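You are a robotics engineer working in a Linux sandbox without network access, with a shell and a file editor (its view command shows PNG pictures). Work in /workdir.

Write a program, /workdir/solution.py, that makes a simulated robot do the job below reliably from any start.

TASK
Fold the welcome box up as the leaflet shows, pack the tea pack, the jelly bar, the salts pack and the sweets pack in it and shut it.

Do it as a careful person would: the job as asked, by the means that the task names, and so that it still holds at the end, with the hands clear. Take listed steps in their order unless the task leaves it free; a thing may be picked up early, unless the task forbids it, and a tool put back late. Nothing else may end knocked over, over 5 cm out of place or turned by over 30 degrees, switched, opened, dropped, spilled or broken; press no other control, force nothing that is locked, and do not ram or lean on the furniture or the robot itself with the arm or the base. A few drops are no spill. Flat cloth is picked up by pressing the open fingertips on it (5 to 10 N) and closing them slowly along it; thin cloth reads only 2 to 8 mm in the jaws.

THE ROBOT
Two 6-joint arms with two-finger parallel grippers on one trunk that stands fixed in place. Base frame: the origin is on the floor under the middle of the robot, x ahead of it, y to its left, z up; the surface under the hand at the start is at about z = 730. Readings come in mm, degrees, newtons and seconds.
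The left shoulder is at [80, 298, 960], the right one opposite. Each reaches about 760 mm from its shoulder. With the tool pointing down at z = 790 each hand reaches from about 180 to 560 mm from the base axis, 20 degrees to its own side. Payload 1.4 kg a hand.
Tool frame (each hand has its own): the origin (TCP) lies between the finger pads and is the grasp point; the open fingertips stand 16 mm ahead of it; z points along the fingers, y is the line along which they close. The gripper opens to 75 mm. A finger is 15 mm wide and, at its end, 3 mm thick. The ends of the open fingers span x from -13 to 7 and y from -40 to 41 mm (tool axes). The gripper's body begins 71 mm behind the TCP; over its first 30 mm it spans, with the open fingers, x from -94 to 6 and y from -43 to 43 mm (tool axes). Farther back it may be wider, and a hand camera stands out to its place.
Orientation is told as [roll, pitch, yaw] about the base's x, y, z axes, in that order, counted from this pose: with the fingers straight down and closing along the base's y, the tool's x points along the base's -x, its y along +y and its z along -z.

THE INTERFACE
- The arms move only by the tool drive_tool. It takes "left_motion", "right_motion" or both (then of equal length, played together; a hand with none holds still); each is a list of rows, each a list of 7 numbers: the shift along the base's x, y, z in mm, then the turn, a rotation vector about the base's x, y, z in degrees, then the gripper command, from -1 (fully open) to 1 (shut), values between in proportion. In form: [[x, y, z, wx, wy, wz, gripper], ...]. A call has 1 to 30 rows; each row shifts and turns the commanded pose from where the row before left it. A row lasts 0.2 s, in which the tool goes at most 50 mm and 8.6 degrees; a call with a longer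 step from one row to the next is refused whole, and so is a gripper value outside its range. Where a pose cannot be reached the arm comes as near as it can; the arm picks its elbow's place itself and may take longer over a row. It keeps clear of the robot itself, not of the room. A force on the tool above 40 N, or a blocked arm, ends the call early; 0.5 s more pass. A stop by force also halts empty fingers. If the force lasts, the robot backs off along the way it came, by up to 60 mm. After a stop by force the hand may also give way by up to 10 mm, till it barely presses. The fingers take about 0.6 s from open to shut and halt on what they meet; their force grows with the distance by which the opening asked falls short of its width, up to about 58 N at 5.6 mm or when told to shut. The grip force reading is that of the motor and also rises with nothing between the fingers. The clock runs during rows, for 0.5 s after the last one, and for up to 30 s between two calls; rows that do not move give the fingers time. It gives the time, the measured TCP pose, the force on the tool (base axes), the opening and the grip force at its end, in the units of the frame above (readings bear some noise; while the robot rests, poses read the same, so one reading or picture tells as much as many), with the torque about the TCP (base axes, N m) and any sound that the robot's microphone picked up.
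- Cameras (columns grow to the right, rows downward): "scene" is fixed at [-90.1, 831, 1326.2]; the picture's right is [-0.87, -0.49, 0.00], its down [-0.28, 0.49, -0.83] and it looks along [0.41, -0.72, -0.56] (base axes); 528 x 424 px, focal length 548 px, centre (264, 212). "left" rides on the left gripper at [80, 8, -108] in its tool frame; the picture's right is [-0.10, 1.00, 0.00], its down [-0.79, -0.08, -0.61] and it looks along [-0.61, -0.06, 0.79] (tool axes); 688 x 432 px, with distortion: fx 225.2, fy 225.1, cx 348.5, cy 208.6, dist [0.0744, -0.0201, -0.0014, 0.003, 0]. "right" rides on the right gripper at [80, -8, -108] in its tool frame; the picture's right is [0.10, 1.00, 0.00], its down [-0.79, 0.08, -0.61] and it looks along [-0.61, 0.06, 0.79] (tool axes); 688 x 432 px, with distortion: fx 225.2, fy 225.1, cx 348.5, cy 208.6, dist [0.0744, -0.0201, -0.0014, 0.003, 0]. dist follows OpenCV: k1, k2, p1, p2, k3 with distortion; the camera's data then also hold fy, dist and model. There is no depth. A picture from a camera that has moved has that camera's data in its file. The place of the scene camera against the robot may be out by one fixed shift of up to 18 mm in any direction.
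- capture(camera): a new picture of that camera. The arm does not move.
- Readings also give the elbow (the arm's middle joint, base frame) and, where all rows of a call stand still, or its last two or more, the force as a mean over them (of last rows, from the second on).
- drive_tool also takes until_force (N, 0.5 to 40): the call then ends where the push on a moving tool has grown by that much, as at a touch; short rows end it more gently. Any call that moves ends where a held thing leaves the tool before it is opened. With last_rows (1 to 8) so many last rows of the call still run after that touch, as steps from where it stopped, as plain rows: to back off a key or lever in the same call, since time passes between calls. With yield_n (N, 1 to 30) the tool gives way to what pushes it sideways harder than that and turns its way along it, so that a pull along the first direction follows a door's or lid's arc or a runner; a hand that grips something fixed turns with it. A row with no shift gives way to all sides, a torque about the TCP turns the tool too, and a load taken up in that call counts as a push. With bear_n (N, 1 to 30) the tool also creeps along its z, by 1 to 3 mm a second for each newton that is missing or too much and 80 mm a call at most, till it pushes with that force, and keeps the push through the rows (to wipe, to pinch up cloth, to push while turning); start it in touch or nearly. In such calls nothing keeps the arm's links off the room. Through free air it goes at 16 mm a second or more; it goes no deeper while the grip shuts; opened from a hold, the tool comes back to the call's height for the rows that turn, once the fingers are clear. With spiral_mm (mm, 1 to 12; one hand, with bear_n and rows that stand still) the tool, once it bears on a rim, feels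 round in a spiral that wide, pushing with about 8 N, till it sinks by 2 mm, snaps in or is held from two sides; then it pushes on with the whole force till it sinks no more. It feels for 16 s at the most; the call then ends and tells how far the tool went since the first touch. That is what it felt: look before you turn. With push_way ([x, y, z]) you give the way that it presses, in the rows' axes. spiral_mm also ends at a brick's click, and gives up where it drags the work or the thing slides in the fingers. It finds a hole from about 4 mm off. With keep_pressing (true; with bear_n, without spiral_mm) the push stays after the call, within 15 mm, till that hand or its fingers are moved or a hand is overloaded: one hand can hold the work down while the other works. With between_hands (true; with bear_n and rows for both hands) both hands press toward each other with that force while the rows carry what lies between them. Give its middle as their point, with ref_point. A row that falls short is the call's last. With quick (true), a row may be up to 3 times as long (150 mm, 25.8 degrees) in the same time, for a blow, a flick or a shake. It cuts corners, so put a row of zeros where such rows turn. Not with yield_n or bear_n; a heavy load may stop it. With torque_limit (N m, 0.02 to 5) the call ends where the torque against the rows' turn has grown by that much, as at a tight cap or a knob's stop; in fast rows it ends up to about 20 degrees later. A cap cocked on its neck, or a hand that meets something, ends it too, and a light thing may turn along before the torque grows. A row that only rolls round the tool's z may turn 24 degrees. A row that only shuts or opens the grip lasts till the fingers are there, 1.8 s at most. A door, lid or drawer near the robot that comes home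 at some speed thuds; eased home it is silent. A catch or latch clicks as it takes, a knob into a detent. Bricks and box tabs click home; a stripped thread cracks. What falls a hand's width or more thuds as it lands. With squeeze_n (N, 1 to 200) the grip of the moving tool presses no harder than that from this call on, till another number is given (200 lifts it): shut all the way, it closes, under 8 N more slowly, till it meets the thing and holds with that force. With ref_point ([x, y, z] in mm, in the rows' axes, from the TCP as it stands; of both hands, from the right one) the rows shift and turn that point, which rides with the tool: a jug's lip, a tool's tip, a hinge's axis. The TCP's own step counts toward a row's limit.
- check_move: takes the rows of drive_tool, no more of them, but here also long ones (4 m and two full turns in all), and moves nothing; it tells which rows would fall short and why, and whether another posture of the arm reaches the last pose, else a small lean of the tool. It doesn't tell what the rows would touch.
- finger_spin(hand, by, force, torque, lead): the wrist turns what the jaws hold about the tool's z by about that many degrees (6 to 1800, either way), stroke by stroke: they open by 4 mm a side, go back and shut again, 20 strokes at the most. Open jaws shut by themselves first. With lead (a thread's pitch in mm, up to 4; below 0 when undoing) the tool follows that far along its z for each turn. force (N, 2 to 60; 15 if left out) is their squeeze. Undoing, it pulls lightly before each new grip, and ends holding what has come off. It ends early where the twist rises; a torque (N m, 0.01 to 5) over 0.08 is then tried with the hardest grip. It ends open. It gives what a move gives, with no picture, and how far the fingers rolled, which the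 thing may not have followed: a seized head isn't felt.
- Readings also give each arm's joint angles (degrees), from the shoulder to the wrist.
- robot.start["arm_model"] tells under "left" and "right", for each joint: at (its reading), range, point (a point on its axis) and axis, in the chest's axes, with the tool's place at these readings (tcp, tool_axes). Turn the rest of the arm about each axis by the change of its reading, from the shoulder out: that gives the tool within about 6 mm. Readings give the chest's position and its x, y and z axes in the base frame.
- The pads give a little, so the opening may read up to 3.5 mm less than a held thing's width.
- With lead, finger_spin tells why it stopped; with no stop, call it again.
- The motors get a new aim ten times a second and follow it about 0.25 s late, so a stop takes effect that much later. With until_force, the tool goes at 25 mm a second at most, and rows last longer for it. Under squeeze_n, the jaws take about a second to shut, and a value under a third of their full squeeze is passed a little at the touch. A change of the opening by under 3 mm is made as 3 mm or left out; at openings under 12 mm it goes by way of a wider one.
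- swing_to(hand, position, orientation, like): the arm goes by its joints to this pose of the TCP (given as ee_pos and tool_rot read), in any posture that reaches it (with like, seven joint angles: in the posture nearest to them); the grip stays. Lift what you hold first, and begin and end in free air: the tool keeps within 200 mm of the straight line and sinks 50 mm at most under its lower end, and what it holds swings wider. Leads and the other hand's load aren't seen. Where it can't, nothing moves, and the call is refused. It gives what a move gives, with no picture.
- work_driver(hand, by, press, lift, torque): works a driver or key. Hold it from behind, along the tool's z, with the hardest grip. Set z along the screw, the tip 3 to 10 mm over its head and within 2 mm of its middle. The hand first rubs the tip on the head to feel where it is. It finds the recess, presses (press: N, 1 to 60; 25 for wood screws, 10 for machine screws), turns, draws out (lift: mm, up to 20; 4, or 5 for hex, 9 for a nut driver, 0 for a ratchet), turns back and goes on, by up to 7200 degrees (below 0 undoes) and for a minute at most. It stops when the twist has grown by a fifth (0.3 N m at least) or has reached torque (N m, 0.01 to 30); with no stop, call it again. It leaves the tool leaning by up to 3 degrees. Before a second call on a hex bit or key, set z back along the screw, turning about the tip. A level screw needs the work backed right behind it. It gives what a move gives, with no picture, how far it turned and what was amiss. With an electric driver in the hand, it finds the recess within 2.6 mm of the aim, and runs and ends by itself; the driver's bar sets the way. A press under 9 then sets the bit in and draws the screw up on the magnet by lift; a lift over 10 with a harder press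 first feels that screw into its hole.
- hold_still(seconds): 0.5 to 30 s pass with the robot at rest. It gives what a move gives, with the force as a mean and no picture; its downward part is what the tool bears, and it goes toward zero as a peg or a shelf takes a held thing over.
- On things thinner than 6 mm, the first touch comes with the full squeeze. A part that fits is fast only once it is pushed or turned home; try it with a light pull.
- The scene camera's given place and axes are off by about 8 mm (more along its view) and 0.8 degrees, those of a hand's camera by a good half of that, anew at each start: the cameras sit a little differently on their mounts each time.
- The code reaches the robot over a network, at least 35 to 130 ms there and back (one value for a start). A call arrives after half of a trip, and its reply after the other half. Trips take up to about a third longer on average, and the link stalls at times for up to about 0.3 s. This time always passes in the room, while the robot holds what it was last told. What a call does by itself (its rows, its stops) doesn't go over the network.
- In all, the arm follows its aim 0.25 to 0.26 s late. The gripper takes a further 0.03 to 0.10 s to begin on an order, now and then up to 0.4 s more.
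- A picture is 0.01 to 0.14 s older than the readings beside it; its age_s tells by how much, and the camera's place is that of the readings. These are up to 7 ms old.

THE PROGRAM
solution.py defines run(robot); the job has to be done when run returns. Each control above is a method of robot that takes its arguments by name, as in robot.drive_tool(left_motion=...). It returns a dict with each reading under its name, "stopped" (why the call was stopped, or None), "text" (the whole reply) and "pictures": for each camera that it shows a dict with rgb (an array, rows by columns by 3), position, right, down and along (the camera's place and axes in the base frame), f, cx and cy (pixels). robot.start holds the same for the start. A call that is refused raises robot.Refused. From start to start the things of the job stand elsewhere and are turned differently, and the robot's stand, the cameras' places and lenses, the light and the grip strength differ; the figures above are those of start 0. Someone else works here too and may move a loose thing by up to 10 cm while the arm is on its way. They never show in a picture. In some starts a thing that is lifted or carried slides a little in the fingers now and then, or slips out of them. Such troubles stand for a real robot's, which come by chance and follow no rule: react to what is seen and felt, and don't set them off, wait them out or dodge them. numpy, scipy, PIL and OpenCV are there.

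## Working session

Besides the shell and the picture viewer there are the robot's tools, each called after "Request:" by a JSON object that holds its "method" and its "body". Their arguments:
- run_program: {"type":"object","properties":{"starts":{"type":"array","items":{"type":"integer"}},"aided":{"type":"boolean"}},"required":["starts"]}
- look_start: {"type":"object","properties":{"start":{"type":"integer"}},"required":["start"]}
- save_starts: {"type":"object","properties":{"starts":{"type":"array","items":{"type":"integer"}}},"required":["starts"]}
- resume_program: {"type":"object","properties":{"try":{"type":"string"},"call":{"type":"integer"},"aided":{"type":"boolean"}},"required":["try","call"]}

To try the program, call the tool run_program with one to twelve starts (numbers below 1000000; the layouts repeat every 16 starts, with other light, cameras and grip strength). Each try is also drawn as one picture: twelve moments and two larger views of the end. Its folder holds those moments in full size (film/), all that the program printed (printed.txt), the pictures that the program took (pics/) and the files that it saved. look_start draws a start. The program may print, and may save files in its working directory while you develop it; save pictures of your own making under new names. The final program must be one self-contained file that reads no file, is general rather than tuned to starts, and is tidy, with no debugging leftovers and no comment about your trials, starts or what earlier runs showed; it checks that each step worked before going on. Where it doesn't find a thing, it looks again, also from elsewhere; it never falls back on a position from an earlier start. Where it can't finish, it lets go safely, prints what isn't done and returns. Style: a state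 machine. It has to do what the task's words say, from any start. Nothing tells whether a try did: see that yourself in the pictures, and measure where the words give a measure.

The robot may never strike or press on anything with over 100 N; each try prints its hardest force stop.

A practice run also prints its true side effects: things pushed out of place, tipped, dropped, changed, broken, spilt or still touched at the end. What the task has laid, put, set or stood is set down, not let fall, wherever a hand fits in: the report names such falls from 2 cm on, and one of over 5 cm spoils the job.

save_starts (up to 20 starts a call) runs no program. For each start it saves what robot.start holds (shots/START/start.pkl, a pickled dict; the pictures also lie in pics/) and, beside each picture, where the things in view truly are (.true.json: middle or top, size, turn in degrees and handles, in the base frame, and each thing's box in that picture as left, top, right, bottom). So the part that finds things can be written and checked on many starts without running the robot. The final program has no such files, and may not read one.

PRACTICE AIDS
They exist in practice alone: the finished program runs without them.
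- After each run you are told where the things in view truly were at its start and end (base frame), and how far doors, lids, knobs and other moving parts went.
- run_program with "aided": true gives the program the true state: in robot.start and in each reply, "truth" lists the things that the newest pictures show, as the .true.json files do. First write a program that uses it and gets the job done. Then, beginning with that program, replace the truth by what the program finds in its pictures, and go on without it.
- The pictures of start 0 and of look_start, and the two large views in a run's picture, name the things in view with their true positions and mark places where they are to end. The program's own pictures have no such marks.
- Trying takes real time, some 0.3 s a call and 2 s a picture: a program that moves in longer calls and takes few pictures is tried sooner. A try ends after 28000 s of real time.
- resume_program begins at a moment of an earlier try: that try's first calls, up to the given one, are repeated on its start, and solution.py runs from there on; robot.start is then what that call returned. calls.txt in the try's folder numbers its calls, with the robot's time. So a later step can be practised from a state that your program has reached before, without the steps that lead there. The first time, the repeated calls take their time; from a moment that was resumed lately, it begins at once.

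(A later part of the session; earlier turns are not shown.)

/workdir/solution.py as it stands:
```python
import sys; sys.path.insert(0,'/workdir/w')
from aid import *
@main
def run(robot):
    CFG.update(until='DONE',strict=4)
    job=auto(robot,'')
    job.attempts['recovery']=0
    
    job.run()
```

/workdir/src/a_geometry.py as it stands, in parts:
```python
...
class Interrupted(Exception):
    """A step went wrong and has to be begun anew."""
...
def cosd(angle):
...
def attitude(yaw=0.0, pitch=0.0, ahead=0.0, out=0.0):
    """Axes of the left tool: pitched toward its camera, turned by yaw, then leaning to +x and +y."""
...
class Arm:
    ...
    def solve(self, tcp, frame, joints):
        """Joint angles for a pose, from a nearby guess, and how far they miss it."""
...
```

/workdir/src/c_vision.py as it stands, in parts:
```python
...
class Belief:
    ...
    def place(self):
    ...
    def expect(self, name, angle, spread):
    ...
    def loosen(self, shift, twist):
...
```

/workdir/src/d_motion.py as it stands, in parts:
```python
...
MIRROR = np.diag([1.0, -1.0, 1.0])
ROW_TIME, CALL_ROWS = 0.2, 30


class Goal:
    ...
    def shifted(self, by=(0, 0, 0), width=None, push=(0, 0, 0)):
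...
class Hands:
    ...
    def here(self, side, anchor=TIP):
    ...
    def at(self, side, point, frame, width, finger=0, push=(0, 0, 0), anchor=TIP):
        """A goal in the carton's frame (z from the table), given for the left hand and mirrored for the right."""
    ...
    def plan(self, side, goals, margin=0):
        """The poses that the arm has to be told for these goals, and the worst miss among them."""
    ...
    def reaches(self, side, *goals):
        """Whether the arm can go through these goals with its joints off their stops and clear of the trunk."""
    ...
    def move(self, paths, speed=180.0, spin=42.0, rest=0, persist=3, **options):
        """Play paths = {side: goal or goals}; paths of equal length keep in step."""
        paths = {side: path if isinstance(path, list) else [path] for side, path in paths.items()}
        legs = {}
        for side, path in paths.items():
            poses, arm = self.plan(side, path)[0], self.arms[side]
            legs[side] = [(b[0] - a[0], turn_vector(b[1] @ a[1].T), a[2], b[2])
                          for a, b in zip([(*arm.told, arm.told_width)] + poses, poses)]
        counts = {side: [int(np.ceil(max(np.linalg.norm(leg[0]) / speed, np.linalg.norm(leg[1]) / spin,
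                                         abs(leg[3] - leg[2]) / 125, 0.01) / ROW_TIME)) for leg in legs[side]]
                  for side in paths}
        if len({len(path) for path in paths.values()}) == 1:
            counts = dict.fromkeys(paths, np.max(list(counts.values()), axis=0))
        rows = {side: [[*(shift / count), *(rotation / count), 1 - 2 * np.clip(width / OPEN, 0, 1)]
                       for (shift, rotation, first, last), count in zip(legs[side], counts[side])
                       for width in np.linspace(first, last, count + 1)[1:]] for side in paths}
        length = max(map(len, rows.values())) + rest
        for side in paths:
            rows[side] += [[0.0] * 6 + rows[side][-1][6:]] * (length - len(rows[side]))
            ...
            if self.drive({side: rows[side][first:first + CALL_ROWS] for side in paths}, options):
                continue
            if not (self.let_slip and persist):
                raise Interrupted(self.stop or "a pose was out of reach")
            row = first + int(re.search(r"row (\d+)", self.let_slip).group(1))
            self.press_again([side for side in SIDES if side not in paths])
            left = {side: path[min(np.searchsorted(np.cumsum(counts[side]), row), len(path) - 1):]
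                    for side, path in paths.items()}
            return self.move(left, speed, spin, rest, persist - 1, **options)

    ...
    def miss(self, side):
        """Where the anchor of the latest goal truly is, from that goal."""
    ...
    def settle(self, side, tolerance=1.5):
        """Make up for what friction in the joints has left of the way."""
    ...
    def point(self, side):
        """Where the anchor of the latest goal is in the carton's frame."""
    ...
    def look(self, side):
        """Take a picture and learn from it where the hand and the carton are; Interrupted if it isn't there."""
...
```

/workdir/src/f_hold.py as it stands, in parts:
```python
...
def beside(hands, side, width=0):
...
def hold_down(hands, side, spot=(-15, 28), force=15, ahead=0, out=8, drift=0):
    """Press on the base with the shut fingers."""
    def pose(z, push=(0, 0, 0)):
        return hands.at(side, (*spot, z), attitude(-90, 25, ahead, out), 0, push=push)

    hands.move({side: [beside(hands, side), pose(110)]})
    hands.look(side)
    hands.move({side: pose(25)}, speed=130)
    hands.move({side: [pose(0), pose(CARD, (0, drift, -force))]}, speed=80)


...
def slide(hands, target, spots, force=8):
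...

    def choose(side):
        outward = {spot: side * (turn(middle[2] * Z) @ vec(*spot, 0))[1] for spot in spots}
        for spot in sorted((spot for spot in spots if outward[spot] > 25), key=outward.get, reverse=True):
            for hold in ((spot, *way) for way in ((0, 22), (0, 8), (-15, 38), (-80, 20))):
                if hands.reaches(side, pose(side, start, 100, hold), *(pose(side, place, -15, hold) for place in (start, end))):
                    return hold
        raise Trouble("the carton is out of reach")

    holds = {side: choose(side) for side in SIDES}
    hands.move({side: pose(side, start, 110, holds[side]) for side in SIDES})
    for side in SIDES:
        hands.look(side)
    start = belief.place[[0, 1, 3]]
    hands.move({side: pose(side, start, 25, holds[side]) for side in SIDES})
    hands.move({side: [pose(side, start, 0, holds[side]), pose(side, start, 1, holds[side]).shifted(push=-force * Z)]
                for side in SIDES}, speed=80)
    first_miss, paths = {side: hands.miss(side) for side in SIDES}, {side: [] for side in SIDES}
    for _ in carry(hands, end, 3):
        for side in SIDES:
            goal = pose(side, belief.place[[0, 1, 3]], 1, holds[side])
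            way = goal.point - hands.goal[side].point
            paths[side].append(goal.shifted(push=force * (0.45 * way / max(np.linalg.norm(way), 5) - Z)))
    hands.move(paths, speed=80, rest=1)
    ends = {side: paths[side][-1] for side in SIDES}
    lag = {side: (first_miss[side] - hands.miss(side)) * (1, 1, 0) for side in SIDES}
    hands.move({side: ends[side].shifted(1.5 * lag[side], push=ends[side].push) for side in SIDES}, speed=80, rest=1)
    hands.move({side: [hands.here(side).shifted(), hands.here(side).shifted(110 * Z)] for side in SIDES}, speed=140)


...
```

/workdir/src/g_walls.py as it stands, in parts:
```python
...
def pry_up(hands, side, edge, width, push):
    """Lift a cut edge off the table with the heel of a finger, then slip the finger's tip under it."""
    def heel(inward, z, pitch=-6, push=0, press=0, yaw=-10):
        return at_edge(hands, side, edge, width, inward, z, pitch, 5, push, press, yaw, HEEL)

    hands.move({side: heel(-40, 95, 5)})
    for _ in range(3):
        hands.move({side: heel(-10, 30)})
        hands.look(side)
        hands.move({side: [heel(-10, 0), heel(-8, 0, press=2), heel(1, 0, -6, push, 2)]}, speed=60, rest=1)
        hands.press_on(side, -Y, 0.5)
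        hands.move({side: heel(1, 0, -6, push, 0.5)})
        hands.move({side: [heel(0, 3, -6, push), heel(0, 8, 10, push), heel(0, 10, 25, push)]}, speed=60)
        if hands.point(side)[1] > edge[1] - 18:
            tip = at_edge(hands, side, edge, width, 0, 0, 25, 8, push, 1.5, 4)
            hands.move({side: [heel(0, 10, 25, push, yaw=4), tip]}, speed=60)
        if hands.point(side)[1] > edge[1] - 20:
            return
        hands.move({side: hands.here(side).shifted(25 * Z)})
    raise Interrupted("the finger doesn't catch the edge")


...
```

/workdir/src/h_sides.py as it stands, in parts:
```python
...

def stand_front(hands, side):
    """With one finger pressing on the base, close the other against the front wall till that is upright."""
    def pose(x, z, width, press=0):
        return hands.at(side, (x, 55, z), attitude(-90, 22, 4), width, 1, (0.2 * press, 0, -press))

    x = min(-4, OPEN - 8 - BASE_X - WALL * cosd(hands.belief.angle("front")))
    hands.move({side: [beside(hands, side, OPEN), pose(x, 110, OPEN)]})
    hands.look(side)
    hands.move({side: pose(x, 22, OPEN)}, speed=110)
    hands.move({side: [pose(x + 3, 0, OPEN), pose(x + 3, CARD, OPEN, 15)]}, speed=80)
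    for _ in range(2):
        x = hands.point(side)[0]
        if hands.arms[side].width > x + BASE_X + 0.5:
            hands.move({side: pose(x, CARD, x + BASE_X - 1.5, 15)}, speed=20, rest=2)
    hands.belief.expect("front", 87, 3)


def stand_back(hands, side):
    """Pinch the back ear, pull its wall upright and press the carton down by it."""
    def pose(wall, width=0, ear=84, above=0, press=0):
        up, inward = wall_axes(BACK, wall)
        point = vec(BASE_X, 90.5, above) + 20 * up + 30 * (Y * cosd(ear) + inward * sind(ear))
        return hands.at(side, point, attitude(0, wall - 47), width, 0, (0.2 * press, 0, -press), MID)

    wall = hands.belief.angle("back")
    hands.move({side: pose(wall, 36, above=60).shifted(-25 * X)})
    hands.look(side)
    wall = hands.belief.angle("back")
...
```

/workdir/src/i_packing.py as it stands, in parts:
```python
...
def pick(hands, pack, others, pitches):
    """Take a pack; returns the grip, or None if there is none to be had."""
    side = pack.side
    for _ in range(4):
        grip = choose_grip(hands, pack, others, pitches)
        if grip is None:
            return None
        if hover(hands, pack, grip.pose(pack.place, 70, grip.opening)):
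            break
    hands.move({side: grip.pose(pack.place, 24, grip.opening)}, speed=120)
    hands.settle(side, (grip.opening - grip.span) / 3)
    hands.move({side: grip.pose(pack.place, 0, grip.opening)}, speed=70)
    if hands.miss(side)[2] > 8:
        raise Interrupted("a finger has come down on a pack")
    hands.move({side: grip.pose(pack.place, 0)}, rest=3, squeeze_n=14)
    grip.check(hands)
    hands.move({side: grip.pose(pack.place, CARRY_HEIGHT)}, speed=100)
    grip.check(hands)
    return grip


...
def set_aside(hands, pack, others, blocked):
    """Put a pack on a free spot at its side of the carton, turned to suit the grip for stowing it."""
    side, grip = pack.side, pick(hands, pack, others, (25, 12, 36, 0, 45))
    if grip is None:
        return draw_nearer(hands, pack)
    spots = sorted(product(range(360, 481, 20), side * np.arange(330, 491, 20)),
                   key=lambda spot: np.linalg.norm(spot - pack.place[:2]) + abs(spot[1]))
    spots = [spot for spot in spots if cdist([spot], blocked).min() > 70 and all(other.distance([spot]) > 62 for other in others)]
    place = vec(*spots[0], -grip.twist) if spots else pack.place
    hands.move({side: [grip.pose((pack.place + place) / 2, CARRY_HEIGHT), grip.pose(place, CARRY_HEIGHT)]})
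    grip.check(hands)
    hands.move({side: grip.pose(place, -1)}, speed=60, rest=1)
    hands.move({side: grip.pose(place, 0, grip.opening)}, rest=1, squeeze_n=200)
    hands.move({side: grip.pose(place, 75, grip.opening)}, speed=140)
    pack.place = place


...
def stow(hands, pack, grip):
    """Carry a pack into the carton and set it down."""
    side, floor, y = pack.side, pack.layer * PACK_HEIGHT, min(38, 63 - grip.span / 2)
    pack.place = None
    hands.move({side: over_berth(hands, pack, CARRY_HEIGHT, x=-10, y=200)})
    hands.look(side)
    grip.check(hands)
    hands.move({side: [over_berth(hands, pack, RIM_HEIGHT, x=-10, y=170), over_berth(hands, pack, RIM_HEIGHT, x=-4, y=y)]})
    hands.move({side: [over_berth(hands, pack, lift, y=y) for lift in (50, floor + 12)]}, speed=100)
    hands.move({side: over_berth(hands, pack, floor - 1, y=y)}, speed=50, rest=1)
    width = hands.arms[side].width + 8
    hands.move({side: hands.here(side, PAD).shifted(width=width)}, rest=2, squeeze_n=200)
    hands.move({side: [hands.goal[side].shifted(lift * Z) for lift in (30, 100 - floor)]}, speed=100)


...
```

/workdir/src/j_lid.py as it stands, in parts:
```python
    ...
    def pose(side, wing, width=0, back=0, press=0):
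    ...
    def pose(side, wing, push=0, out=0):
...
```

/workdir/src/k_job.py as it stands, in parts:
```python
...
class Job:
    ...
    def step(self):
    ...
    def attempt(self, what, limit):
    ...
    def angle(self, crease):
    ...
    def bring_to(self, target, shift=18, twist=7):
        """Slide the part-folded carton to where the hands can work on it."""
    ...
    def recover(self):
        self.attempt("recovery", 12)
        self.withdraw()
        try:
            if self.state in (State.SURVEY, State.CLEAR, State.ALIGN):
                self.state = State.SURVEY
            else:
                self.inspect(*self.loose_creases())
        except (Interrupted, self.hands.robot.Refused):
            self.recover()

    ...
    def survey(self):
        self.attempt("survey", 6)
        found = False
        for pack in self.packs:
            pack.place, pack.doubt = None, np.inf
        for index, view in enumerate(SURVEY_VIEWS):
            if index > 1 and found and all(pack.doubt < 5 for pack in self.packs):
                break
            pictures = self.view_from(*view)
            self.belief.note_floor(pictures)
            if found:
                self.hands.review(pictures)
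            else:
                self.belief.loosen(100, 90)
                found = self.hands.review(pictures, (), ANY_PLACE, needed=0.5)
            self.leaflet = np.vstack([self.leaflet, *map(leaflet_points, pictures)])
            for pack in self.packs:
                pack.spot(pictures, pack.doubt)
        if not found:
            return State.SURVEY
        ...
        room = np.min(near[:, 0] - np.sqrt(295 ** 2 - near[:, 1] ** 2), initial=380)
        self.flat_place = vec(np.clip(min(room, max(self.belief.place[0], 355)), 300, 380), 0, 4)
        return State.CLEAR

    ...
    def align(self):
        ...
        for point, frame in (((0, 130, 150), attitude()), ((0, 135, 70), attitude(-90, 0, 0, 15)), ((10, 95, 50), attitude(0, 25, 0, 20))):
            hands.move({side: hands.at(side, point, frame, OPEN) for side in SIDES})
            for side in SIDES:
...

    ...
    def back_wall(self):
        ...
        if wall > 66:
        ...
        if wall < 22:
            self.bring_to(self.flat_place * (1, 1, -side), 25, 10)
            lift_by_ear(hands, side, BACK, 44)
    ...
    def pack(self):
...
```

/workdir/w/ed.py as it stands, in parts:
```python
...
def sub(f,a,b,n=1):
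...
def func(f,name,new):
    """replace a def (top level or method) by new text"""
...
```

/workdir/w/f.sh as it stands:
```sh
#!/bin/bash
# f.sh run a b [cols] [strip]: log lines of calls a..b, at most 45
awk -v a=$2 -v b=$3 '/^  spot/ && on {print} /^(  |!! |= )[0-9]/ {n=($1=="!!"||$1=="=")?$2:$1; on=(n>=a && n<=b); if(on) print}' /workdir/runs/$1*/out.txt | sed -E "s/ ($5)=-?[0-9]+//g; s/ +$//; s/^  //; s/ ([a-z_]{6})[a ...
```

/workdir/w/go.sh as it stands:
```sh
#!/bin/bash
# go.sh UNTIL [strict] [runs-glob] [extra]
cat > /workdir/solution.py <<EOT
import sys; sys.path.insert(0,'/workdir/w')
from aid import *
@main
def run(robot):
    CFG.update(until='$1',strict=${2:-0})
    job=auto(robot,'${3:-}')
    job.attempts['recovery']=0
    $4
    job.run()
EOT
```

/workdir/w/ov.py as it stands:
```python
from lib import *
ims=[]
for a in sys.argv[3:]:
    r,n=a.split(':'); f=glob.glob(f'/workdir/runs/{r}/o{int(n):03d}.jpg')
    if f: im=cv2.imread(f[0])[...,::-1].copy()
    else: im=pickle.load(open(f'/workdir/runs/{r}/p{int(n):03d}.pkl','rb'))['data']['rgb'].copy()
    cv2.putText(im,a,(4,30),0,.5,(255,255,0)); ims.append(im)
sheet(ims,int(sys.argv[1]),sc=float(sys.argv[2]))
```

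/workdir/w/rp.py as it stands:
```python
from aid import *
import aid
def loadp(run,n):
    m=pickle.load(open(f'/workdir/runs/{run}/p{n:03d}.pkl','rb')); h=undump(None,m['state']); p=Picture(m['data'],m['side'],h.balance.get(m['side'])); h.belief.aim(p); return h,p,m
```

```bash
cd /workdir; for s in 3:252 1:278 9:258 10:267; do echo "= $s"; grep -E 'stand_(front|back):(4[2-9]|6[56])|release_front:7[35]' runs/089_start${s%:*}/out.txt | head -7| sed -E 's/ (LFE|LBE|LLW|RLW|LID|TF|LOW|ROW|RBE)=-?[0-9]+//g; s/^ +//' | cut -c1-110; done; for s in 1 3 9 10; do grep -E '^# (BACK|FRONT|SIDE)' runs/089_start$s/out.txt | tail -1| cut -c1-150; grep -E '^= .*FW~' runs/089_start$s/out.txt | sed -E 's/.*(FW~[^ ]* BW~[^ ]*).*/\1/' | head -9 | tr '\n' '|'; echo; done
```

```text
= 3:252
256 stand_front:42 r(-6 58 0) e(1 -3 -1) F(-4 -1 16) B(394 -3 0)-3 BW=62 FW=66 RFE=81 
257 stand_front:46 r(-8 57 1) e(-2 -2 -1) F(-4 0 16) w47.9 B(393 -3 0)-3 BW=62 FW=80 RFE=81 
262 stand_back:65 l(28 90 21) e(1 -1 0) F(-3 0 5) w1.0 B(393 -3 0)-3 FW=80 RFE=81 
263 stand_back:66 l(26 90 18) e(0 -1 -3) F(-3 0 13) w1.0 B(393 -3 0)-3 FW=80 RFE=81 
264 release_front:73 r(-9 56 3) e(0 2 3) F(0 1 3) w47.9 B(393 -3 0)-3 FW=80 RFE=81 
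265 release_front:75 r(-12 57 109) e(1 -2 -4) F(0 0 1) w71.9 B(394 -3 0)-2 BW=91 FW=80 RFE=81 
301 stand_front:42 l(20 45 28) e(21 -11 27) F(-10 5 6) B(395 -3 0)-4 BW=91 FW=92 RFE=90 RIW=107 RWT=73 
= 1:278
282 stand_front:42 r(-9 58 0) e(-1 -3 -2) F(-4 1 16) B(370 6 0)-3 BW=60 FW=65 RFE=81 
283 stand_front:46 r(-12 59 -1) e(-3 -3 -2) F(-5 -1 17) w47.1 B(369 6 0)-3 BW=60 FW=92 RFE=89 
284 stand_front:46 r(-13 58 0) e(-2 -3 -2) F(-3 0 14) w43.3 B(371 6 0)-3 BW=61 FW=92 RFE=89 
289 stand_back:65 l(22 90 16) e(-4 0 -5) F(1 -2 2) w1.1 B(372 7 0)-2 FW=92 RFE=88 
290 stand_back:66 l(21 92 14) e(-5 2 -7) F(-7 0 15) w1.1 B(372 7 0)-2 FW=92 RFE=88 
291 release_front:73 r(-12 55 2) e(1 2 3) F(-1 1 3) w42.2 B(372 7 0)-2 FW=92 RFE=88 
292 release_front:75 r(-19 56 107) e(-3 -1 -5) F(0 -1 0) w72.4 B(373 7 0)-2 BW=89 FW=83 RFE=81 
= 9:258
262 stand_front:42 r(-8 62 -1) e(-1 -7 -2) F(-3 0 14) B(371 11 0)-4 BW=58 FW=67 RFE=78 
263 stand_front:46 r(-10 61 0) e(-3 -6 -2) F(-3 0 12) w46.6 B(370 11 0)-4 BW=59 FW=91 RFE=87 
268 stand_back:65 l(21 91 21) e(-6 1 0) F(2 0 0) w1.1 B(370 11 0)-4 FW=91 RFE=87 
269 stand_back:66 l(20 93 20) e(-6 3 -1) F(-4 0 14) w1.1 B(370 11 0)-4 FW=91 RFE=87 
270 release_front:73 r(-9 60 2) e(0 1 2) F(0 1 2) w46.7 B(371 11 0)-4 FW=91 RFE=87 
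271 release_front:75 r(-12 63 111) e(1 -4 -1) F(1 0 0) w71.8 B(371 11 0)-4 BW=88 FW=91 RFE=87 
= 10:267
271 stand_front:42 r(-8 58 1) e(-2 -3 0) F(-4 0 16) w73.4 B(379 5 0)-5 BW=59 FW=67 RFE=79 
272 stand_front:46 r(-11 59 1) e(-2 -4 0) F(-7 -1 18) w48.0 B(379 5 0)-5 BW=60 FW=92 RFE=89 
273 stand_front:46 r(-12 59 1) e(-2 -4 0) F(-4 0 19) w47.0 B(379 5 0)-4 BW=60 FW=92 RFE=89 
278 stand_back:65 l(27 91 26) e(0 1 5) F(-2 1 6) w1.2 B(380 5 0)-5 FW=92 RFE=89 
279 stand_back:66 l(25 91 23) e(-1 1 2) F(-6 0 15) w1.2 B(380 5 0)-5 FW=92 RFE=89 
280 release_front:73 r(-11 56 4) e(1 2 3) F(-2 0 3) w45.2 B(380 5 0)-5 FW=92 RFE=89 
281 release_front:75 r(-16 58 110) e(-1 -1 -4) F(1 1 0) w71.6 B(382 4 0)-4 BW=88 FW=82 RFE=79 
# SIDE_WALLS 257-278 t=451 B(370 6 0)-3 LBE=72 LFE=84 LOW=37 RBE=81 RFE=81 ROW=39
FW~45/nan BW~71/nan|FW~82/nan BW~71/nan|FW~76/nan BW~58/nan|FW~68/nan BW~59/nan|FW~67/nan BW~59/nan|FW~67/nan BW~60/nan|FW~88/nan BW~91/nan|FW~89/nan BW~90/nan|
# SIDE_WALLS 231-252 t=425 B(381 -6 0)-6 LBE=78 LFE=82 LOW=39 RBE=80 RFE=81 ROW=39
FW~46/nan BW~70/nan|FW~83/nan BW~70/nan|FW~75/nan BW~59/nan|FW~69/nan BW~57/nan|FW~68/nan BW~58/nan|FW~68/nan BW~59/nan|FW~82/nan BW~81/nan|FW~88/nan BW~88/nan|FW~89/nan BW~92/nan|
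# SIDE_WALLS 237-258 t=429 B(369 11 0)-4 LBE=81 LFE=85 LOW=40 RBE=80 RFE=78 ROW=38
FW~45/nan BW~68/nan|FW~83/nan BW~69/nan|FW~73/nan BW~59/nan|FW~68/nan BW~58/nan|FW~68/nan BW~57/nan|FW~67/nan BW~58/nan|FW~91/nan BW~89/nan|FW~89/nan BW~90/nan|
# SIDE_WALLS 246-267 t=468 B(379 5 0)-5 LBE=79 LFE=85 LOW=40 RBE=83 RFE=79 ROW=39
FW~46/nan BW~71/nan|FW~83/nan BW~68/nan|FW~77/nan BW~69/nan|FW~74/nan BW~58/nan|FW~69/nan BW~59/nan|FW~69/nan BW~59/nan|FW~68/nan BW~60/nan|FW~86/nan BW~90/nan|FW~88/nan BW~90/nan|
```

```bash
cd /workdir; E=1 bash w/f.sh 089_start3 249 260 135 'LFE|LBE|LLW|RLW|LID|TF|LOW|ROW'; E=1 bash w/f.sh 089_start9 258 263 135 'LFE|LBE|LLW|RLW|LID|TF|LOW|ROW'; cd w; python ov.py 2 1 089_start3:254 089_start3:259
```

```text
249 inspec:61 l(-34 238 129) e(1 -2 -1) F(-1 0 0) w60.4 | r(-34 242 128) e(1 -2 -2) F(0 0 0) w59.4 B(381 -6 0)-6 RBE=80 RFE=81
= 250 review 0.77  err (-8 3 0) FW~68/nan BW~59/nan ROW~41/39
252 park:20 l(-32 238 131) e(2 -2 1) F(1 0 1) w60.4 | r(-34 242 128) e(1 -2 -2) F(-2 -1 1) w59.4 B(381 -6 0)-6 RBE=80 RFE=81
253 stand_:39 r(-8 57 108) e(3 -3 -2) F(-1 -1 1) w72.6 B(381 -6 0)-6 BW=58 FW=67 RBE=80 RFE=81
254 stand_:40 look r d (2 0 0) err (-9 2 0)
255 stand_:41 r(-7 56 22) e(4 -1 0) F(0 0 0) w72.6 B(394 -3 0)-3 BW=62 FW=65 RBE=80 RFE=81
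256 stand_:42 r(-6 58 0) e(1 -3 -1) F(-4 -1 16) B(394 -3 0)-3 BW=62 FW=66 RBE=80 RFE=81
257 stand_:46 r(-8 57 1) e(-2 -2 -1) F(-4 0 16) w47.9 B(393 -3 0)-3 BW=62 FW=80 RBE=80 RFE=81
258 stand_:58 l(16 89 91) e(0 -2 -1) F(-2 2 0) w35.6 B(393 -3 0)-3 FW=80 RBE=80 RFE=81
259 stand_:59 look l d (-5 -1 -1) err (-21 0 -2) FW~86/80
260 stand_:61 l(43 92 33) e(2 -1 0) F(-1 -1 0) w35.6 B(393 -3 0)-3 FW=80 RFE=81

258 park:20 l(-37 237 132) e(-2 -2 2) F(0 0 0) w59.5 | r(-34 244 132) e(1 -4 2) F(-1 0 0) w59.8 B(369 11 0)-4 RBE=80 RFE=78
259 stand_:39 r(-8 60 111) e(3 -5 1) F(0 0 0) B(369 11 0)-4 BW=58 FW=66 RBE=80 RFE=78
260 stand_:40 look r d (1 -1 -1) err (4 -14 -3)
261 stand_:41 r(-9 57 26) e(2 -2 4) F(0 1 1) B(371 11 0)-4 BW=58 FW=67 RBE=80 RFE=78
262 stand_:42 r(-8 62 -1) e(-1 -7 -2) F(-3 0 14) B(371 11 0)-4 BW=58 FW=67 RBE=79 RFE=78
263 stand_:46 r(-10 61 0) e(-3 -6 -2) F(-3 0 12) w46.6 B(370 11 0)-4 BW=59 FW=91 RBE=79 RFE=87
```

View /workdir/w/t.png

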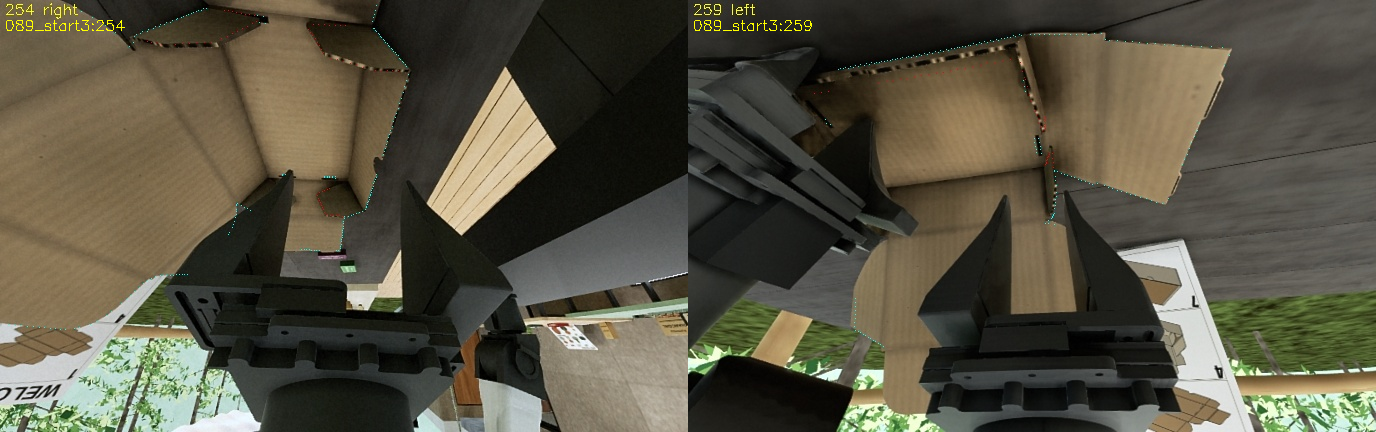

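```bash
cd /workdir/w; grep -E '^  (298|299|300|301) ' ../runs/089_start3/out.txt | cut -c1-150; python - <<'E'
from rp import *
h,p,m=loadp('089_start3',299)
b=h.belief; print(b.place,b.angle('front'))
b.loosen(1,.4); print(b.fit(p),b.place,b.angle('front'))
for z in (110,22,0):
    g=h.at(LEFT,(-4,55,z),attitude(-90,22,4),75,1)
    print(z,h.plan(LEFT,[g])[1],h.arms[LEFT].solve(g.tcp,g.frame,h.arms[LEFT].joints)[0].round(),h.arms[LEFT].told[0],h.arms[LEFT].pose[0])
print(h.arms[LEFT].limits.T)
E
sed -n 299,302p ../runs/089_start3/calls.txt; ls ../runs/089_start3 | grep -vE '^(mark|[opr][0-9])'; python ov.py 2 1 089_start3:299
```

```text
  298 stand_front:39 l(-2 56 109) e(2 1 -1) F(0 0 0) B(394 -2 0)-3 FW=83 LFE=82 RBE=90 RFE=90 RIW=107 RLW=-15 ROW=90 RWT=73 
  299 stand_front:40 look l d (-2 -1 2) err (-17 -3 0) RFE~83/90 RBE~79/90 ROW~41/90 RWT~-1/73 RIW~-0/107
  300 stand_front:41 l(13 46 36) e(16 -10 14) F(0 0 1) B(395 -3 0)-3 FW=84 LBE=88 LFE=82 LOW=36 RBE=90 RFE=90 RIW=107 ROW=90 RWT=73 
  301 stand_front:42 l(20 45 28) e(21 -11 27) F(-10 5 6) B(395 -3 0)-4 BW=91 FW=92 LBE=87 LFE=88 LOW=35 RBE=90 RFE=90 RIW=107 ROW=90 RWT=73 
[374.9  -4.4 733.5  -3. ] 82.40996466575362
(114, 165) [376.6  -5.  733.5  -3.2] 82.84815639384368
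110 0.006972124523604965 [ 38.  24. 103.  44.  70. -53.] [345.5  45.1 867.6] [347.5  46.6 866.3]
22 0.00643026333644346 [ 38.  34. 111.  26.  70. -53.] [345.5  45.1 867.6] [347.5  46.6 866.3]
0 0.012587184537348885 [ 38.  37. 112.  22.  70. -53.] [345.5  45.1 867.6] [347.5  46.6 866.3]
[[-148.  -88.   36.  -88.    2. -118.]
 [ 173.  118.  175.   88.  178.  118.]]
299 493.2 s capture
300 494.9 s drive_tool
301 496.4 s drive_tool
302 497.6 s drive_tool
calls.txt
film
film.png
out.txt
pics
printed.txt
solution.py
```

View /workdir/w/t.png

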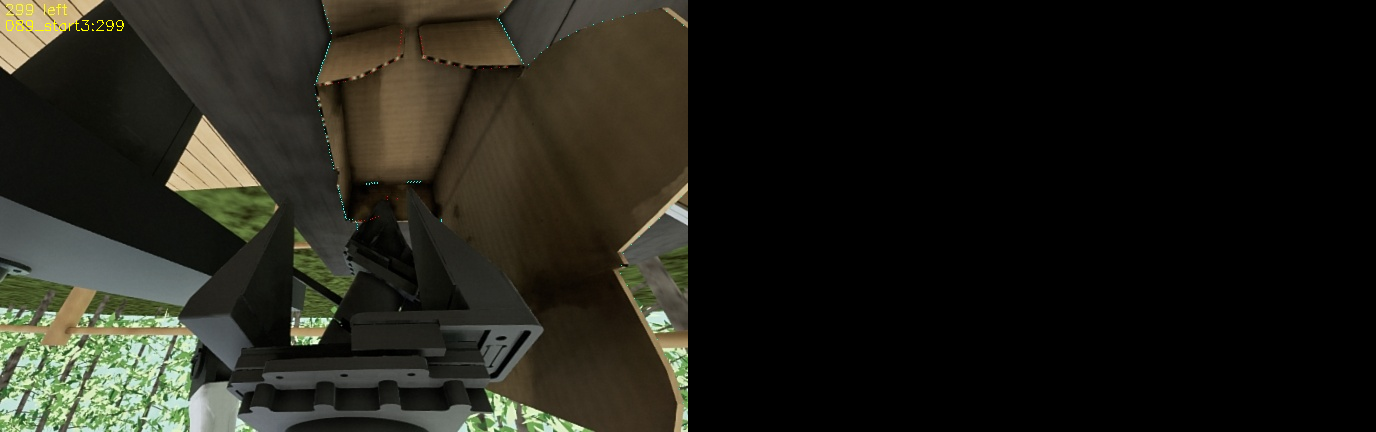

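```bash
cd /workdir/w; python - <<'E'
from ed import *
# per-leg speeds
sub('d','''        """Play paths = {side: goal or goals}; paths of equal length keep in step."""''','''        """Play paths = {side: goal or goals} at one speed, or one for each goal; paths of equal length keep in step."""''')
sub('d','''        counts = {side: [int(np.ceil(max(np.linalg.norm(leg[0]) / speed, np.linalg.norm(leg[1]) / spin,
                                         abs(leg[3] - leg[2]) / 125, 0.01) / ROW_TIME)) for leg in legs[side]]
                  for side in paths}''','''        counts = {side: [int(np.ceil(max(np.linalg.norm(leg[0]) / pace, np.linalg.norm(leg[1]) / spin,
                                         abs(leg[3] - leg[2]) / 125, 0.01) / ROW_TIME))
                         for leg, pace in zip(legs[side], np.broadcast_to(speed, len(legs[side])))] for side in paths}''')
sub('d','return self.move(left, speed, spin,','return self.move(left, np.min(speed), spin,')
sub('d','''ROW_TIME, CALL_ROWS = 0.2, 30
''','''ROW_TIME, CALL_ROWS = 0.2, 30
TOUCH_SPEED = 40
''')
sub('f','''    hands.move({side: pose(25)}, speed=130)
    hands.move({side: [pose(0), pose(CARD, (0, drift, -force))]}, speed=80)''','''    hands.move({side: pose(20)}, speed=130)
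    hands.move({side: [pose(-12), pose(CARD, (0, drift, -force))]}, speed=(TOUCH_SPEED, 80))''')
sub('f','''    def choose(side):
''','''    def dragging(side, place, hold):
        way = pose(side, end, 1, hold).point - pose(side, start, 1, hold).point
        return pose(side, place, 1, hold).shifted(push=force * (0.45 * way / max(np.linalg.norm(way), 5) - Z))

    def choose(side):
''')
sub('f','''                if hands.reaches(side, pose(side, start, 100, hold), *(pose(side, place, -15, hold) for place in (start, end))):
                    return hold
''','''                path = [pose(side, start, 100, hold), pose(side, start, -15, hold), dragging(side, end, hold)]
                if hands.reaches(side, *path[:2]) and hands.reaches(side, path[0], path[2].shifted(-12 * X, push=path[2].push)):
                    return hold
''')
sub('f','''    hands.move({side: pose(side, start, 25, holds[side]) for side in SIDES})
    hands.move({side: [pose(side, start, 0, holds[side]), pose(side, start, 1, holds[side]).shifted(push=-force * Z)]
                for side in SIDES}, speed=80)
''','''    hands.move({side: pose(side, start, 22, holds[side]) for side in SIDES})
    hands.move({side: [pose(side, start, -12, holds[side]), pose(side, start, 1, holds[side]).shifted(push=-force * Z)]
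                for side in SIDES}, speed=(TOUCH_SPEED, 80))
''')
sub('f','''            goal = pose(side, belief.place[[0, 1, 3]], 1, holds[side])
            way = goal.point - hands.goal[side].point
            paths[side].append(goal.shifted(push=force * (0.45 * way / max(np.linalg.norm(way), 5) - Z)))
''','''            paths[side].append(dragging(side, belief.place[[0, 1, 3]], holds[side]))
''')
sub('g','''heel(1, 0, -6, push, 2)]}, speed=60, rest=1)''','''heel(1, 0, -6, push, 2)]},
                   speed=(TOUCH_SPEED, TOUCH_SPEED, 60), rest=1)''')
func('h','stand_front','''def stand_front(hands, side):
    """With one finger pressing on the base, close the other against the front wall till that is upright."""
    def pose(x, z, width, press=0):
        return hands.at(side, (x, 55, z), attitude(-90, 22, 4), width, 1, (0.2 * press, 0, -press))

    def clear_of_wall(width):
        return min(-4, width - 9 - BASE_X - WALL * cosd(hands.belief.angle("front")))

    hands.move({side: [beside(hands, side, OPEN), pose(clear_of_wall(OPEN), 110, OPEN)]})
    hands.look(side)
    x = clear_of_wall(hands.arms[side].width)
    hands.move({side: pose(x, 72, OPEN)}, speed=110)
    hands.settle(side, 2.5)
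    lag = hands.miss(side)[0] - (hands.here(side).tcp - hands.arms[side].told[0])[0] * 0
    hands.move({side: pose(x, 20, OPEN)}, speed=110)
    if np.linalg.norm(hands.miss(side)) > 14:
        raise Interrupted("the hand doesn't get down into the carton")
    hands.move({side: [pose(x + 3, -10, OPEN), pose(x + 3, CARD, OPEN, 15)]}, speed=(TOUCH_SPEED, 80))
    hands.belief.loosen(5, 1)
    hands.belief.expect("front", hands.belief.angle("front"), 4)
    hands.look(side)
    for _ in range(2):
        x = hands.point(side)[0]
        if hands.arms[side].width > x + BASE_X + 0.5:
            hands.move({side: pose(x, CARD, x + BASE_X - 1.5, 15)}, speed=20, rest=2)
    hands.belief.expect("front", 87, 3)
''')
sub('h','''    lag = hands.miss(side)[0] - (hands.here(side).tcp - hands.arms[side].told[0])[0] * 0
''','')
sub('i','''    hands.move({side: grip.pose(pack.place, 0, grip.opening)}, speed=70)''','''    hands.move({side: grip.pose(pack.place, 0, grip.opening)}, speed=TOUCH_SPEED)''')
sub('i','''    hands.move({side: grip.pose(place, -1)}, speed=60, rest=1)''','''    hands.move({side: grip.pose(place, -1)}, speed=TOUCH_SPEED, rest=1)''')
sub('i','''floor - 1, y=y)}, speed=50, rest=1)''','''floor - 1, y=y)}, speed=TOUCH_SPEED, rest=1)''')
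sub('k','np.clip(min(room, max(self.belief.place[0], 355)), 300, 380)','np.clip(room, 300, 358)')
sub('k','self.attempt("recovery", 12)','self.attempt("recovery", 20)')
sub('k','''            hands.move({side: hands.at(side, point, frame, OPEN) for side in SIDES})''','''            point += max(350 - self.belief.place[0], 0) * X
            hands.move({side: hands.at(side, point, frame, OPEN) for side in SIDES})''')
sub('k','''            self.bring_to(self.flat_place * (1, 1, -side), 25, 10)''','''            x = max(self.flat_place[0] - 30 * (1 - self.attempts["back wall"] % 2), 300)
            self.bring_to(vec(x, 0, -4 * side), 20, 10)''')
E
grep -n "def settle" -A12 ../src/d_motion.py | head -3; cat ed.py
```

```text
163:    def settle(self, side, tolerance=1.5):
164-        """Make up for what friction in the joints has left of the way."""
165-        goal, extra = self.goal[side], np.zeros(3)
import re
def sub(f,a,b,n=1):
    p='/workdir/src/'+[x for x in __import__('os').listdir('/workdir/src') if x.startswith(f+'_')][0]; s=open(p).read()
    assert s.count(a)>=1,('missing',f,a[:60]); assert n==0 or s.count(a)==n,('count',f,a[:60],s.count(a)); open(p,'w').write(s.replace(a,b))
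def func(f,name,new):
    """replace a def (top level or method) by new text"""
    p='/workdir/src/'+[x for x in __import__('os').listdir('/workdir/src') if x.startswith(f+'_')][0]; L=open(p).read().split('\n')
    i=[k for k,l in enumerate(L) if re.match(r'\s{0,4}def '+name+r'\(',l)]; assert len(i)==1,(name,i); i=i[0]; ind=len(L[i])-len(L[i].lstrip()); j=i+1
    while j<len(L) and (not L[j].strip() or len(L[j])-len(L[j].lstrip())>ind): j+=1
    if new:
        while not L[j-1].strip(): j-=1
    open(p,'w').write('\n'.join(L[:i]+(new.strip('\n').split('\n') if new else [])+L[j:]))
```

```bash
cd /workdir; cat > w/build.sh <<'E'
#!/bin/bash
cat /workdir/src/[a-k]_*.py > ${1:-/workdir/solution.py}
E
chmod +x w/build.sh; w/build.sh /tmp/sol.py; python -c "
import sys; sys.path.insert(0,'/tmp'); import sol; print('ok')"; python -m pyflakes /tmp/sol.py 2>&1 | head; cat w/lib.py | head -20; bash w/go.sh DONE 7
```

```text
ok
python3.13: No module named pyflakes
import glob,os,sys,pickle,time
import numpy as np
np.set_printoptions(precision=1,suppress=True,linewidth=170)
def load(g,d='/workdir/src'):
    for f in sorted(glob.glob(d+'/[a-z]_*.py')): exec(compile(open(f).read(),f,'exec'),g)
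load(globals())
def overlay(b,pic,name=None,zoom=1,allp=False):
    im=cv2.resize(np.clip(pic.rgb,0,255).astype(np.uint8),None,fx=zoom,fy=zoom,interpolation=cv2.INTER_CUBIC)
    pa,pts,al,ou,hid=b.visible_edges(pic,b.frames)
    for p,h in zip(pic.project(pts),hid): cv2.circle(im,tuple(np.round((p+.5)*zoom-.5).astype(int)),0 if zoom==1 else 1,(255,0,0) if h else (0,255,255),-1)
    if name: cv2.putText(im,name,(4,14),0,0.5,(255,255,0))
    return im
def sheet(ims,cols,f='/workdir/w/t.png',sc=1):
    ims=[cv2.resize(i,None,fx=sc,fy=sc,interpolation=cv2.INTER_AREA) for i in ims]
    ims=ims+[0*ims[0]]*(-len(ims)%cols)
    cv2.imwrite(f,np.vstack([np.hstack(ims[i:i+cols]) for i in range(0,len(ims),cols)])[...,::-1])
```

Request:
{"method": "run_program", "body": {"starts": [0,2,4,5,6,7,8,11,12,13,14,15], "aided": true}}

```text
start 0: the program ran to its end; ended at 916 s after 595 calls; force stops 1, the hardest at 40 N; side effects: none; picture: runs/090_start0/film.png
truly, at the start (base frame, mm): welcome box middle [411.0, 125.0, 731.0], turned -92.0 degrees; tea pack middle [513.0, 364.0, 738.0], turned 137.0 degrees; welcome box inside top [415.0, 125.0, 732.0], turned -92.0 degrees; jelly bar middle [364.0, 502.0, 738.0], turned -44.0 degrees; salts pack middle [617.0, -112.0, 738.0], turned -129.0 degrees; sweets pack middle [275.0, -58.0, 738.0], turned 57.0 degrees; welcome box right front ear middle [323.0, 13.0, 731.0], turned to -0.0 degrees (shut 90.0, open 0.0); welcome box right wall top middle [405.0, -28.0, 731.0], turned to 0.0 degrees (shut 90.0, open 0.0); welcome box right outer wall middle [406.0, 3.0, 731.0], turned to 0.0 degrees (shut 90.0, open 0.0); welcome box right inner wall middle [403.0, -58.0, 731.0], turned to 0.0 degrees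 (shut 90.0, open 0.0); welcome box front wall middle [327.0, 128.0, 731.0], turned to 0.0 degrees (shut 90.0, open 0.0); welcome box left front ear middle [333.0, 244.0, 731.0], turned to -0.0 degrees (shut 90.0, open 0.0); welcome box left wall top middle [417.0, 277.0, 731.0], turned to 0.0 degrees (shut 90.0, open 0.0); welcome box left outer wall middle [416.0, 247.0, 731.0], turned to -0.0 degrees (shut 90.0, open 0.0); welcome box left inner wall middle [419.0, 308.0, 731.0], turned to 0.0 degrees (shut 90.0, open 0.0); welcome box right back ear middle [489.0, 6.0, 731.0], turned to 0.0 degrees (shut 90.0, open 0.0)
truly, at the end (base frame, mm): welcome box middle [372.0, 1.0, 731.0], turned -99.0 degrees; tea pack middle [479.0, 409.0, 738.0], turned 179.0 degrees; welcome box inside top [376.0, 0.0, 732.0], turned -99.0 degrees; jelly bar middle [364.0, 502.0, 738.0], turned -44.0 degrees; salts pack middle [488.0, -326.0, 738.0], turned -179.0 degrees; sweets pack middle [369.0, -329.0, 738.0], turned -1.0 degrees; welcome box left inner wall middle [399.0, 180.0, 747.0], turned to 0.2 degrees (shut 90.0, open 0.0); welcome box right wall top middle [351.0, -140.0, 762.0], turned to 65.2 degrees (shut 90.0, open 0.0); welcome box right lid wing middle [444.0, -118.0, 840.0], turned to -0.9 degrees (shut 90.0, open 0.0); welcome box left wall top middle [394.0, 151.0, 741.0], turned to -0.2 degrees (shut 90.0, open 0.0); welcome box left lid wing middle [482.0, 90.0, 838.0], turned to -19.3 degrees (shut 90.0, open 0.0); welcome box right front ear middle [313.0, -93.0, 764.0], turned to 65.1 degrees (shut 90.0, open 0.0); welcome box right inner wall middle [354.0, -117.0, 750.0], turned to 117.1 degrees (shut 90.0, open 0.0); welcome box right outer wall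 middle [354.0, -116.0, 746.0], turned to 30.5 degrees (shut 90.0, open 0.0); welcome box left front ear middle [344.0, 105.0, 764.0], turned to 71.3 degrees (shut 90.0, open 0.0); welcome box left outer wall middle [390.0, 121.0, 736.0], turned to 10.0 degrees (shut 90.0, open 0.0)
truly, parts that move: welcome box right front ear turns from 90 (shut) to 0 (open) degrees: -0 at the start, -5.9 to 145.7 on the way, 65.1 at the end; welcome box right wall top turns from 90 (shut) to 0 (open) degrees: 0 at the start, -0.3 to 90.6 on the way, 65.2 at the end; welcome box right outer wall turns from 90 (shut) to 0 (open) degrees: 0 at the start, -0.1 to 92 on the way, 30.5 at the end; welcome box right inner wall turns from 90 (shut) to 0 (open) degrees: 0 at the start, -0.5 to 154.2 on the way, 117.1 at the end; welcome box front wall turns from 90 (shut) to 0 (open) degrees: 0 at the start, -0.1 to 141.2 on the way, 70 at the end; welcome box left front ear turns from 90 (shut) to 0 (open) degrees: -0 at the start, -4.2 to 145.2 on the way, 71.3 at the end; welcome box left wall top turns from 90 (shut) to 0 (open) degrees: 0 at the start, -0.4 to 5.8 on the way, -0.2 at the end; welcome box left outer wall turns from 90 (shut) to 0 (open) degrees: -0 at the start, -0.4 to 81.3 on the way, 10 at the end

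start 2: the program ran to its end; ended at 754 s after 487 calls; force stops 0; side effects: none; picture: runs/090_start2/film.png
truly, at the start (base frame, mm): welcome box middle [398.0, 131.0, 731.0], turned -99.0 degrees; tea pack middle [239.0, 445.0, 738.0], turned 133.0 degrees; welcome box inside top [402.0, 131.0, 732.0], turned -99.0 degrees; jelly bar middle [400.0, 489.0, 738.0], turned 78.0 degrees; salts pack middle [558.0, -172.0, 738.0], turned 18.0 degrees; sweets pack middle [467.0, -122.0, 738.0], turned -171.0 degrees; welcome box left front ear middle [334.0, 258.0, 731.0], turned to -0.0 degrees (shut 90.0, open 0.0); welcome box front wall middle [315.0, 144.0, 731.0], turned to 0.0 degrees (shut 90.0, open 0.0); welcome box left outer wall middle [417.0, 252.0, 731.0], turned to -0.0 degrees (shut 90.0, open 0.0); welcome box left wall top middle [421.0, 282.0, 731.0], turned to 0.0 degrees (shut 90.0, open 0.0); welcome box left inner wall middle [426.0, 312.0, 731.0], turned to 0.0 degrees (shut 90.0, open 0.0); welcome box left back ear middle [498.0, 233.0, 731.0], turned to 0.0 degrees (shut 90.0, open 0.0); welcome box back wall middle [482.0, 118.0, 731.0], turned to -0.0 degrees (shut 90.0, open 0.0); welcome box right front ear middle [299.0, 30.0, 731.0], turned to -0.0 degrees (shut 90.0, open 0.0); welcome box right outer wall middle [380.0, 11.0, 731.0], turned to -0.0 degrees (shut 90.0, open 0.0); welcome box right wall top middle [375.0, -20.0, 731.0], turned to 0.0 degrees (shut 90.0, open 0.0)
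truly, at the end (base frame, mm): welcome box middle [389.0, 37.0, 731.0], turned -102.0 degrees; tea pack middle [239.0, 445.0, 738.0], turned 133.0 degrees; welcome box inside top [393.0, 36.0, 732.0], turned -102.0 degrees; jelly bar middle [400.0, 489.0, 738.0], turned 78.0 degrees; salts pack middle [500.0, -325.0, 738.0], turned 1.0 degrees; sweets pack middle [398.0, -327.0, 738.0], turned -179.0 degrees; welcome box left inner wall middle [423.0, 200.0, 783.0], turned to 0.7 degrees (shut 90.0, open 0.0); welcome box right lid wing middle [427.0, -80.0, 844.0], turned to -0.9 degrees (shut 90.0, open 0.0); welcome box left wall top middle [418.0, 176.0, 765.0], turned to 0.5 degrees (shut 90.0, open 0.0); welcome box left lid wing middle [476.0, 127.0, 844.0], turned to -14.4 degrees (shut 90.0, open 0.0); welcome box right wall top middle [370.0, -52.0, 788.0], turned to 86.6 degrees (shut 90.0, open 0.0); welcome box right outer wall middle [370.0, -54.0, 760.0], turned to 89.5 degrees (shut 90.0, open 0.0); welcome box right front ear middle [338.0, -45.0, 759.0], turned to 89.5 degrees (shut 90.0, open 0.0); welcome box left outer wall middle [413.0, 151.0, 747.0], turned to 35.1 degrees (shut 90.0, open 0.0); welcome box right inner wall middle [371.0, -49.0, 760.0], turned to 92.6 degrees (shut 90.0, open 0.0); welcome box left front ear middle [376.0, 135.0, 759.0], turned to 83.7 degrees (shut 90.0, open 0.0)
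truly, parts that move: welcome box left front ear turns from 90 (shut) to 0 (open) degrees: -0 at the start, -4.4 to 152.4 on the way, 83.7 at the end; welcome box front wall turns from 90 (shut) to 0 (open) degrees: 0 at the start, 0 to 141.4 on the way, 87.5 at the end; welcome box left outer wall turns from 90 (shut) to 0 (open) degrees: -0 at the start, -0.3 to 87.5 on the way, 35.1 at the end; welcome box left wall top turns from 90 (shut) to 0 (open) degrees: 0 at the start, -0.3 to 7.2 on the way, 0.5 at the end; welcome box left inner wall turns from 90 (shut) to 0 (open) degrees: 0 at the start, 0 to 6.7 on the way, 0.7 at the end; welcome box left back ear turns from 90 (shut) to 0 (open) degrees: 0 at the start, -4.8 to 147.5 on the way, 82.8 at the end; welcome box back wall turns from 90 (shut) to 0 (open) degrees: -0 at the start, -0 to 142.7 on the way, 87.6 at the end; welcome box right front ear turns from 90 (shut) to 0 (open) degrees: -0 at the start, -6.3 to 138.7 on the way, 89.5 at the end

start 4: the program ran to its end; ended at 812 s after 540 calls; force stops 0; side effects: none; picture: runs/090_start4/film.png
truly, at the start (base frame, mm): welcome box middle [350.0, -69.0, 731.0], turned -94.0 degrees; tea pack middle [452.0, 247.0, 738.0], turned 178.0 degrees; welcome box inside top [354.0, -69.0, 732.0], turned -94.0 degrees; jelly bar middle [391.0, 353.0, 738.0], turned 121.0 degrees; salts pack middle [450.0, -242.0, 740.0], turned 82.0 degrees; sweets pack middle [369.0, -354.0, 738.0], turned -112.0 degrees; welcome box left wall top middle [360.0, 84.0, 731.0], turned to 0.0 degrees (shut 90.0, open 0.0); welcome box left inner wall middle [362.0, 114.0, 731.0], turned to 0.0 degrees (shut 90.0, open 0.0); welcome box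 left outer wall middle [358.0, 53.0, 731.0], turned to -0.0 degrees (shut 90.0, open 0.0); welcome box left front ear middle [275.0, 52.0, 731.0], turned to -0.0 degrees (shut 90.0, open 0.0); welcome box left back ear middle [440.0, 41.0, 731.0], turned to 0.0 degrees (shut 90.0, open 0.0); welcome box front wall middle [266.0, -63.0, 731.0], turned to 0.0 degrees (shut 90.0, open 0.0); welcome box right front ear middle [259.0, -178.0, 731.0], turned to -0.0 degrees (shut 90.0, open 0.0); welcome box right outer wall middle [341.0, -190.0, 731.0], turned to 0.0 degrees (shut 90.0, open 0.0); welcome box right wall top middle [339.0, -221.0, 731.0], turned to 0.0 degrees (shut 90.0, open 0.0); welcome box right inner wall middle [337.0, -251.0, 731.0], turned to 0.0 degrees (shut 90.0, open 0.0)
truly, at the end (base frame, mm): welcome box middle [373.0, 46.0, 731.0], turned -90.0 degrees; tea pack middle [468.0, 382.0, 738.0], turned -179.0 degrees; welcome box inside top [377.0, 46.0, 732.0], turned -90.0 degrees; jelly bar middle [391.0, 353.0, 738.0], turned 121.0 degrees; salts pack middle [463.0, -319.0, 738.0], turned 4.0 degrees; sweets pack middle [369.0, -354.0, 738.0], turned -112.0 degrees; welcome box left inner wall middle [374.0, 222.0, 767.0], turned to 0.4 degrees (shut 90.0, open 0.0); welcome box right lid wing middle [437.0, -61.0, 844.0], turned to -1.1 degrees (shut 90.0, open 0.0); welcome box left wall top middle [374.0, 194.0, 755.0], turned to -0.3 degrees (shut 90.0, open 0.0); welcome box right wall top middle [372.0, -45.0, 788.0], turned to 82.2 degrees (shut 90.0, open 0.0); welcome box left lid wing middle [443.0, 151.0, 844.0], turned to -14.8 degrees (shut 90.0, open 0.0); welcome box right front ear middle [339.0, -45.0, 760.0], turned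 to 89.5 degrees (shut 90.0, open 0.0); welcome box right outer wall middle [372.0, -47.0, 760.0], turned to 89.5 degrees (shut 90.0, open 0.0); welcome box right inner wall middle [372.0, -42.0, 761.0], turned to 97.0 degrees (shut 90.0, open 0.0); welcome box left outer wall middle [374.0, 166.0, 743.0], turned to 23.8 degrees (shut 90.0, open 0.0); welcome box left front ear middle [339.0, 143.0, 760.0], turned to 75.5 degrees (shut 90.0, open 0.0)
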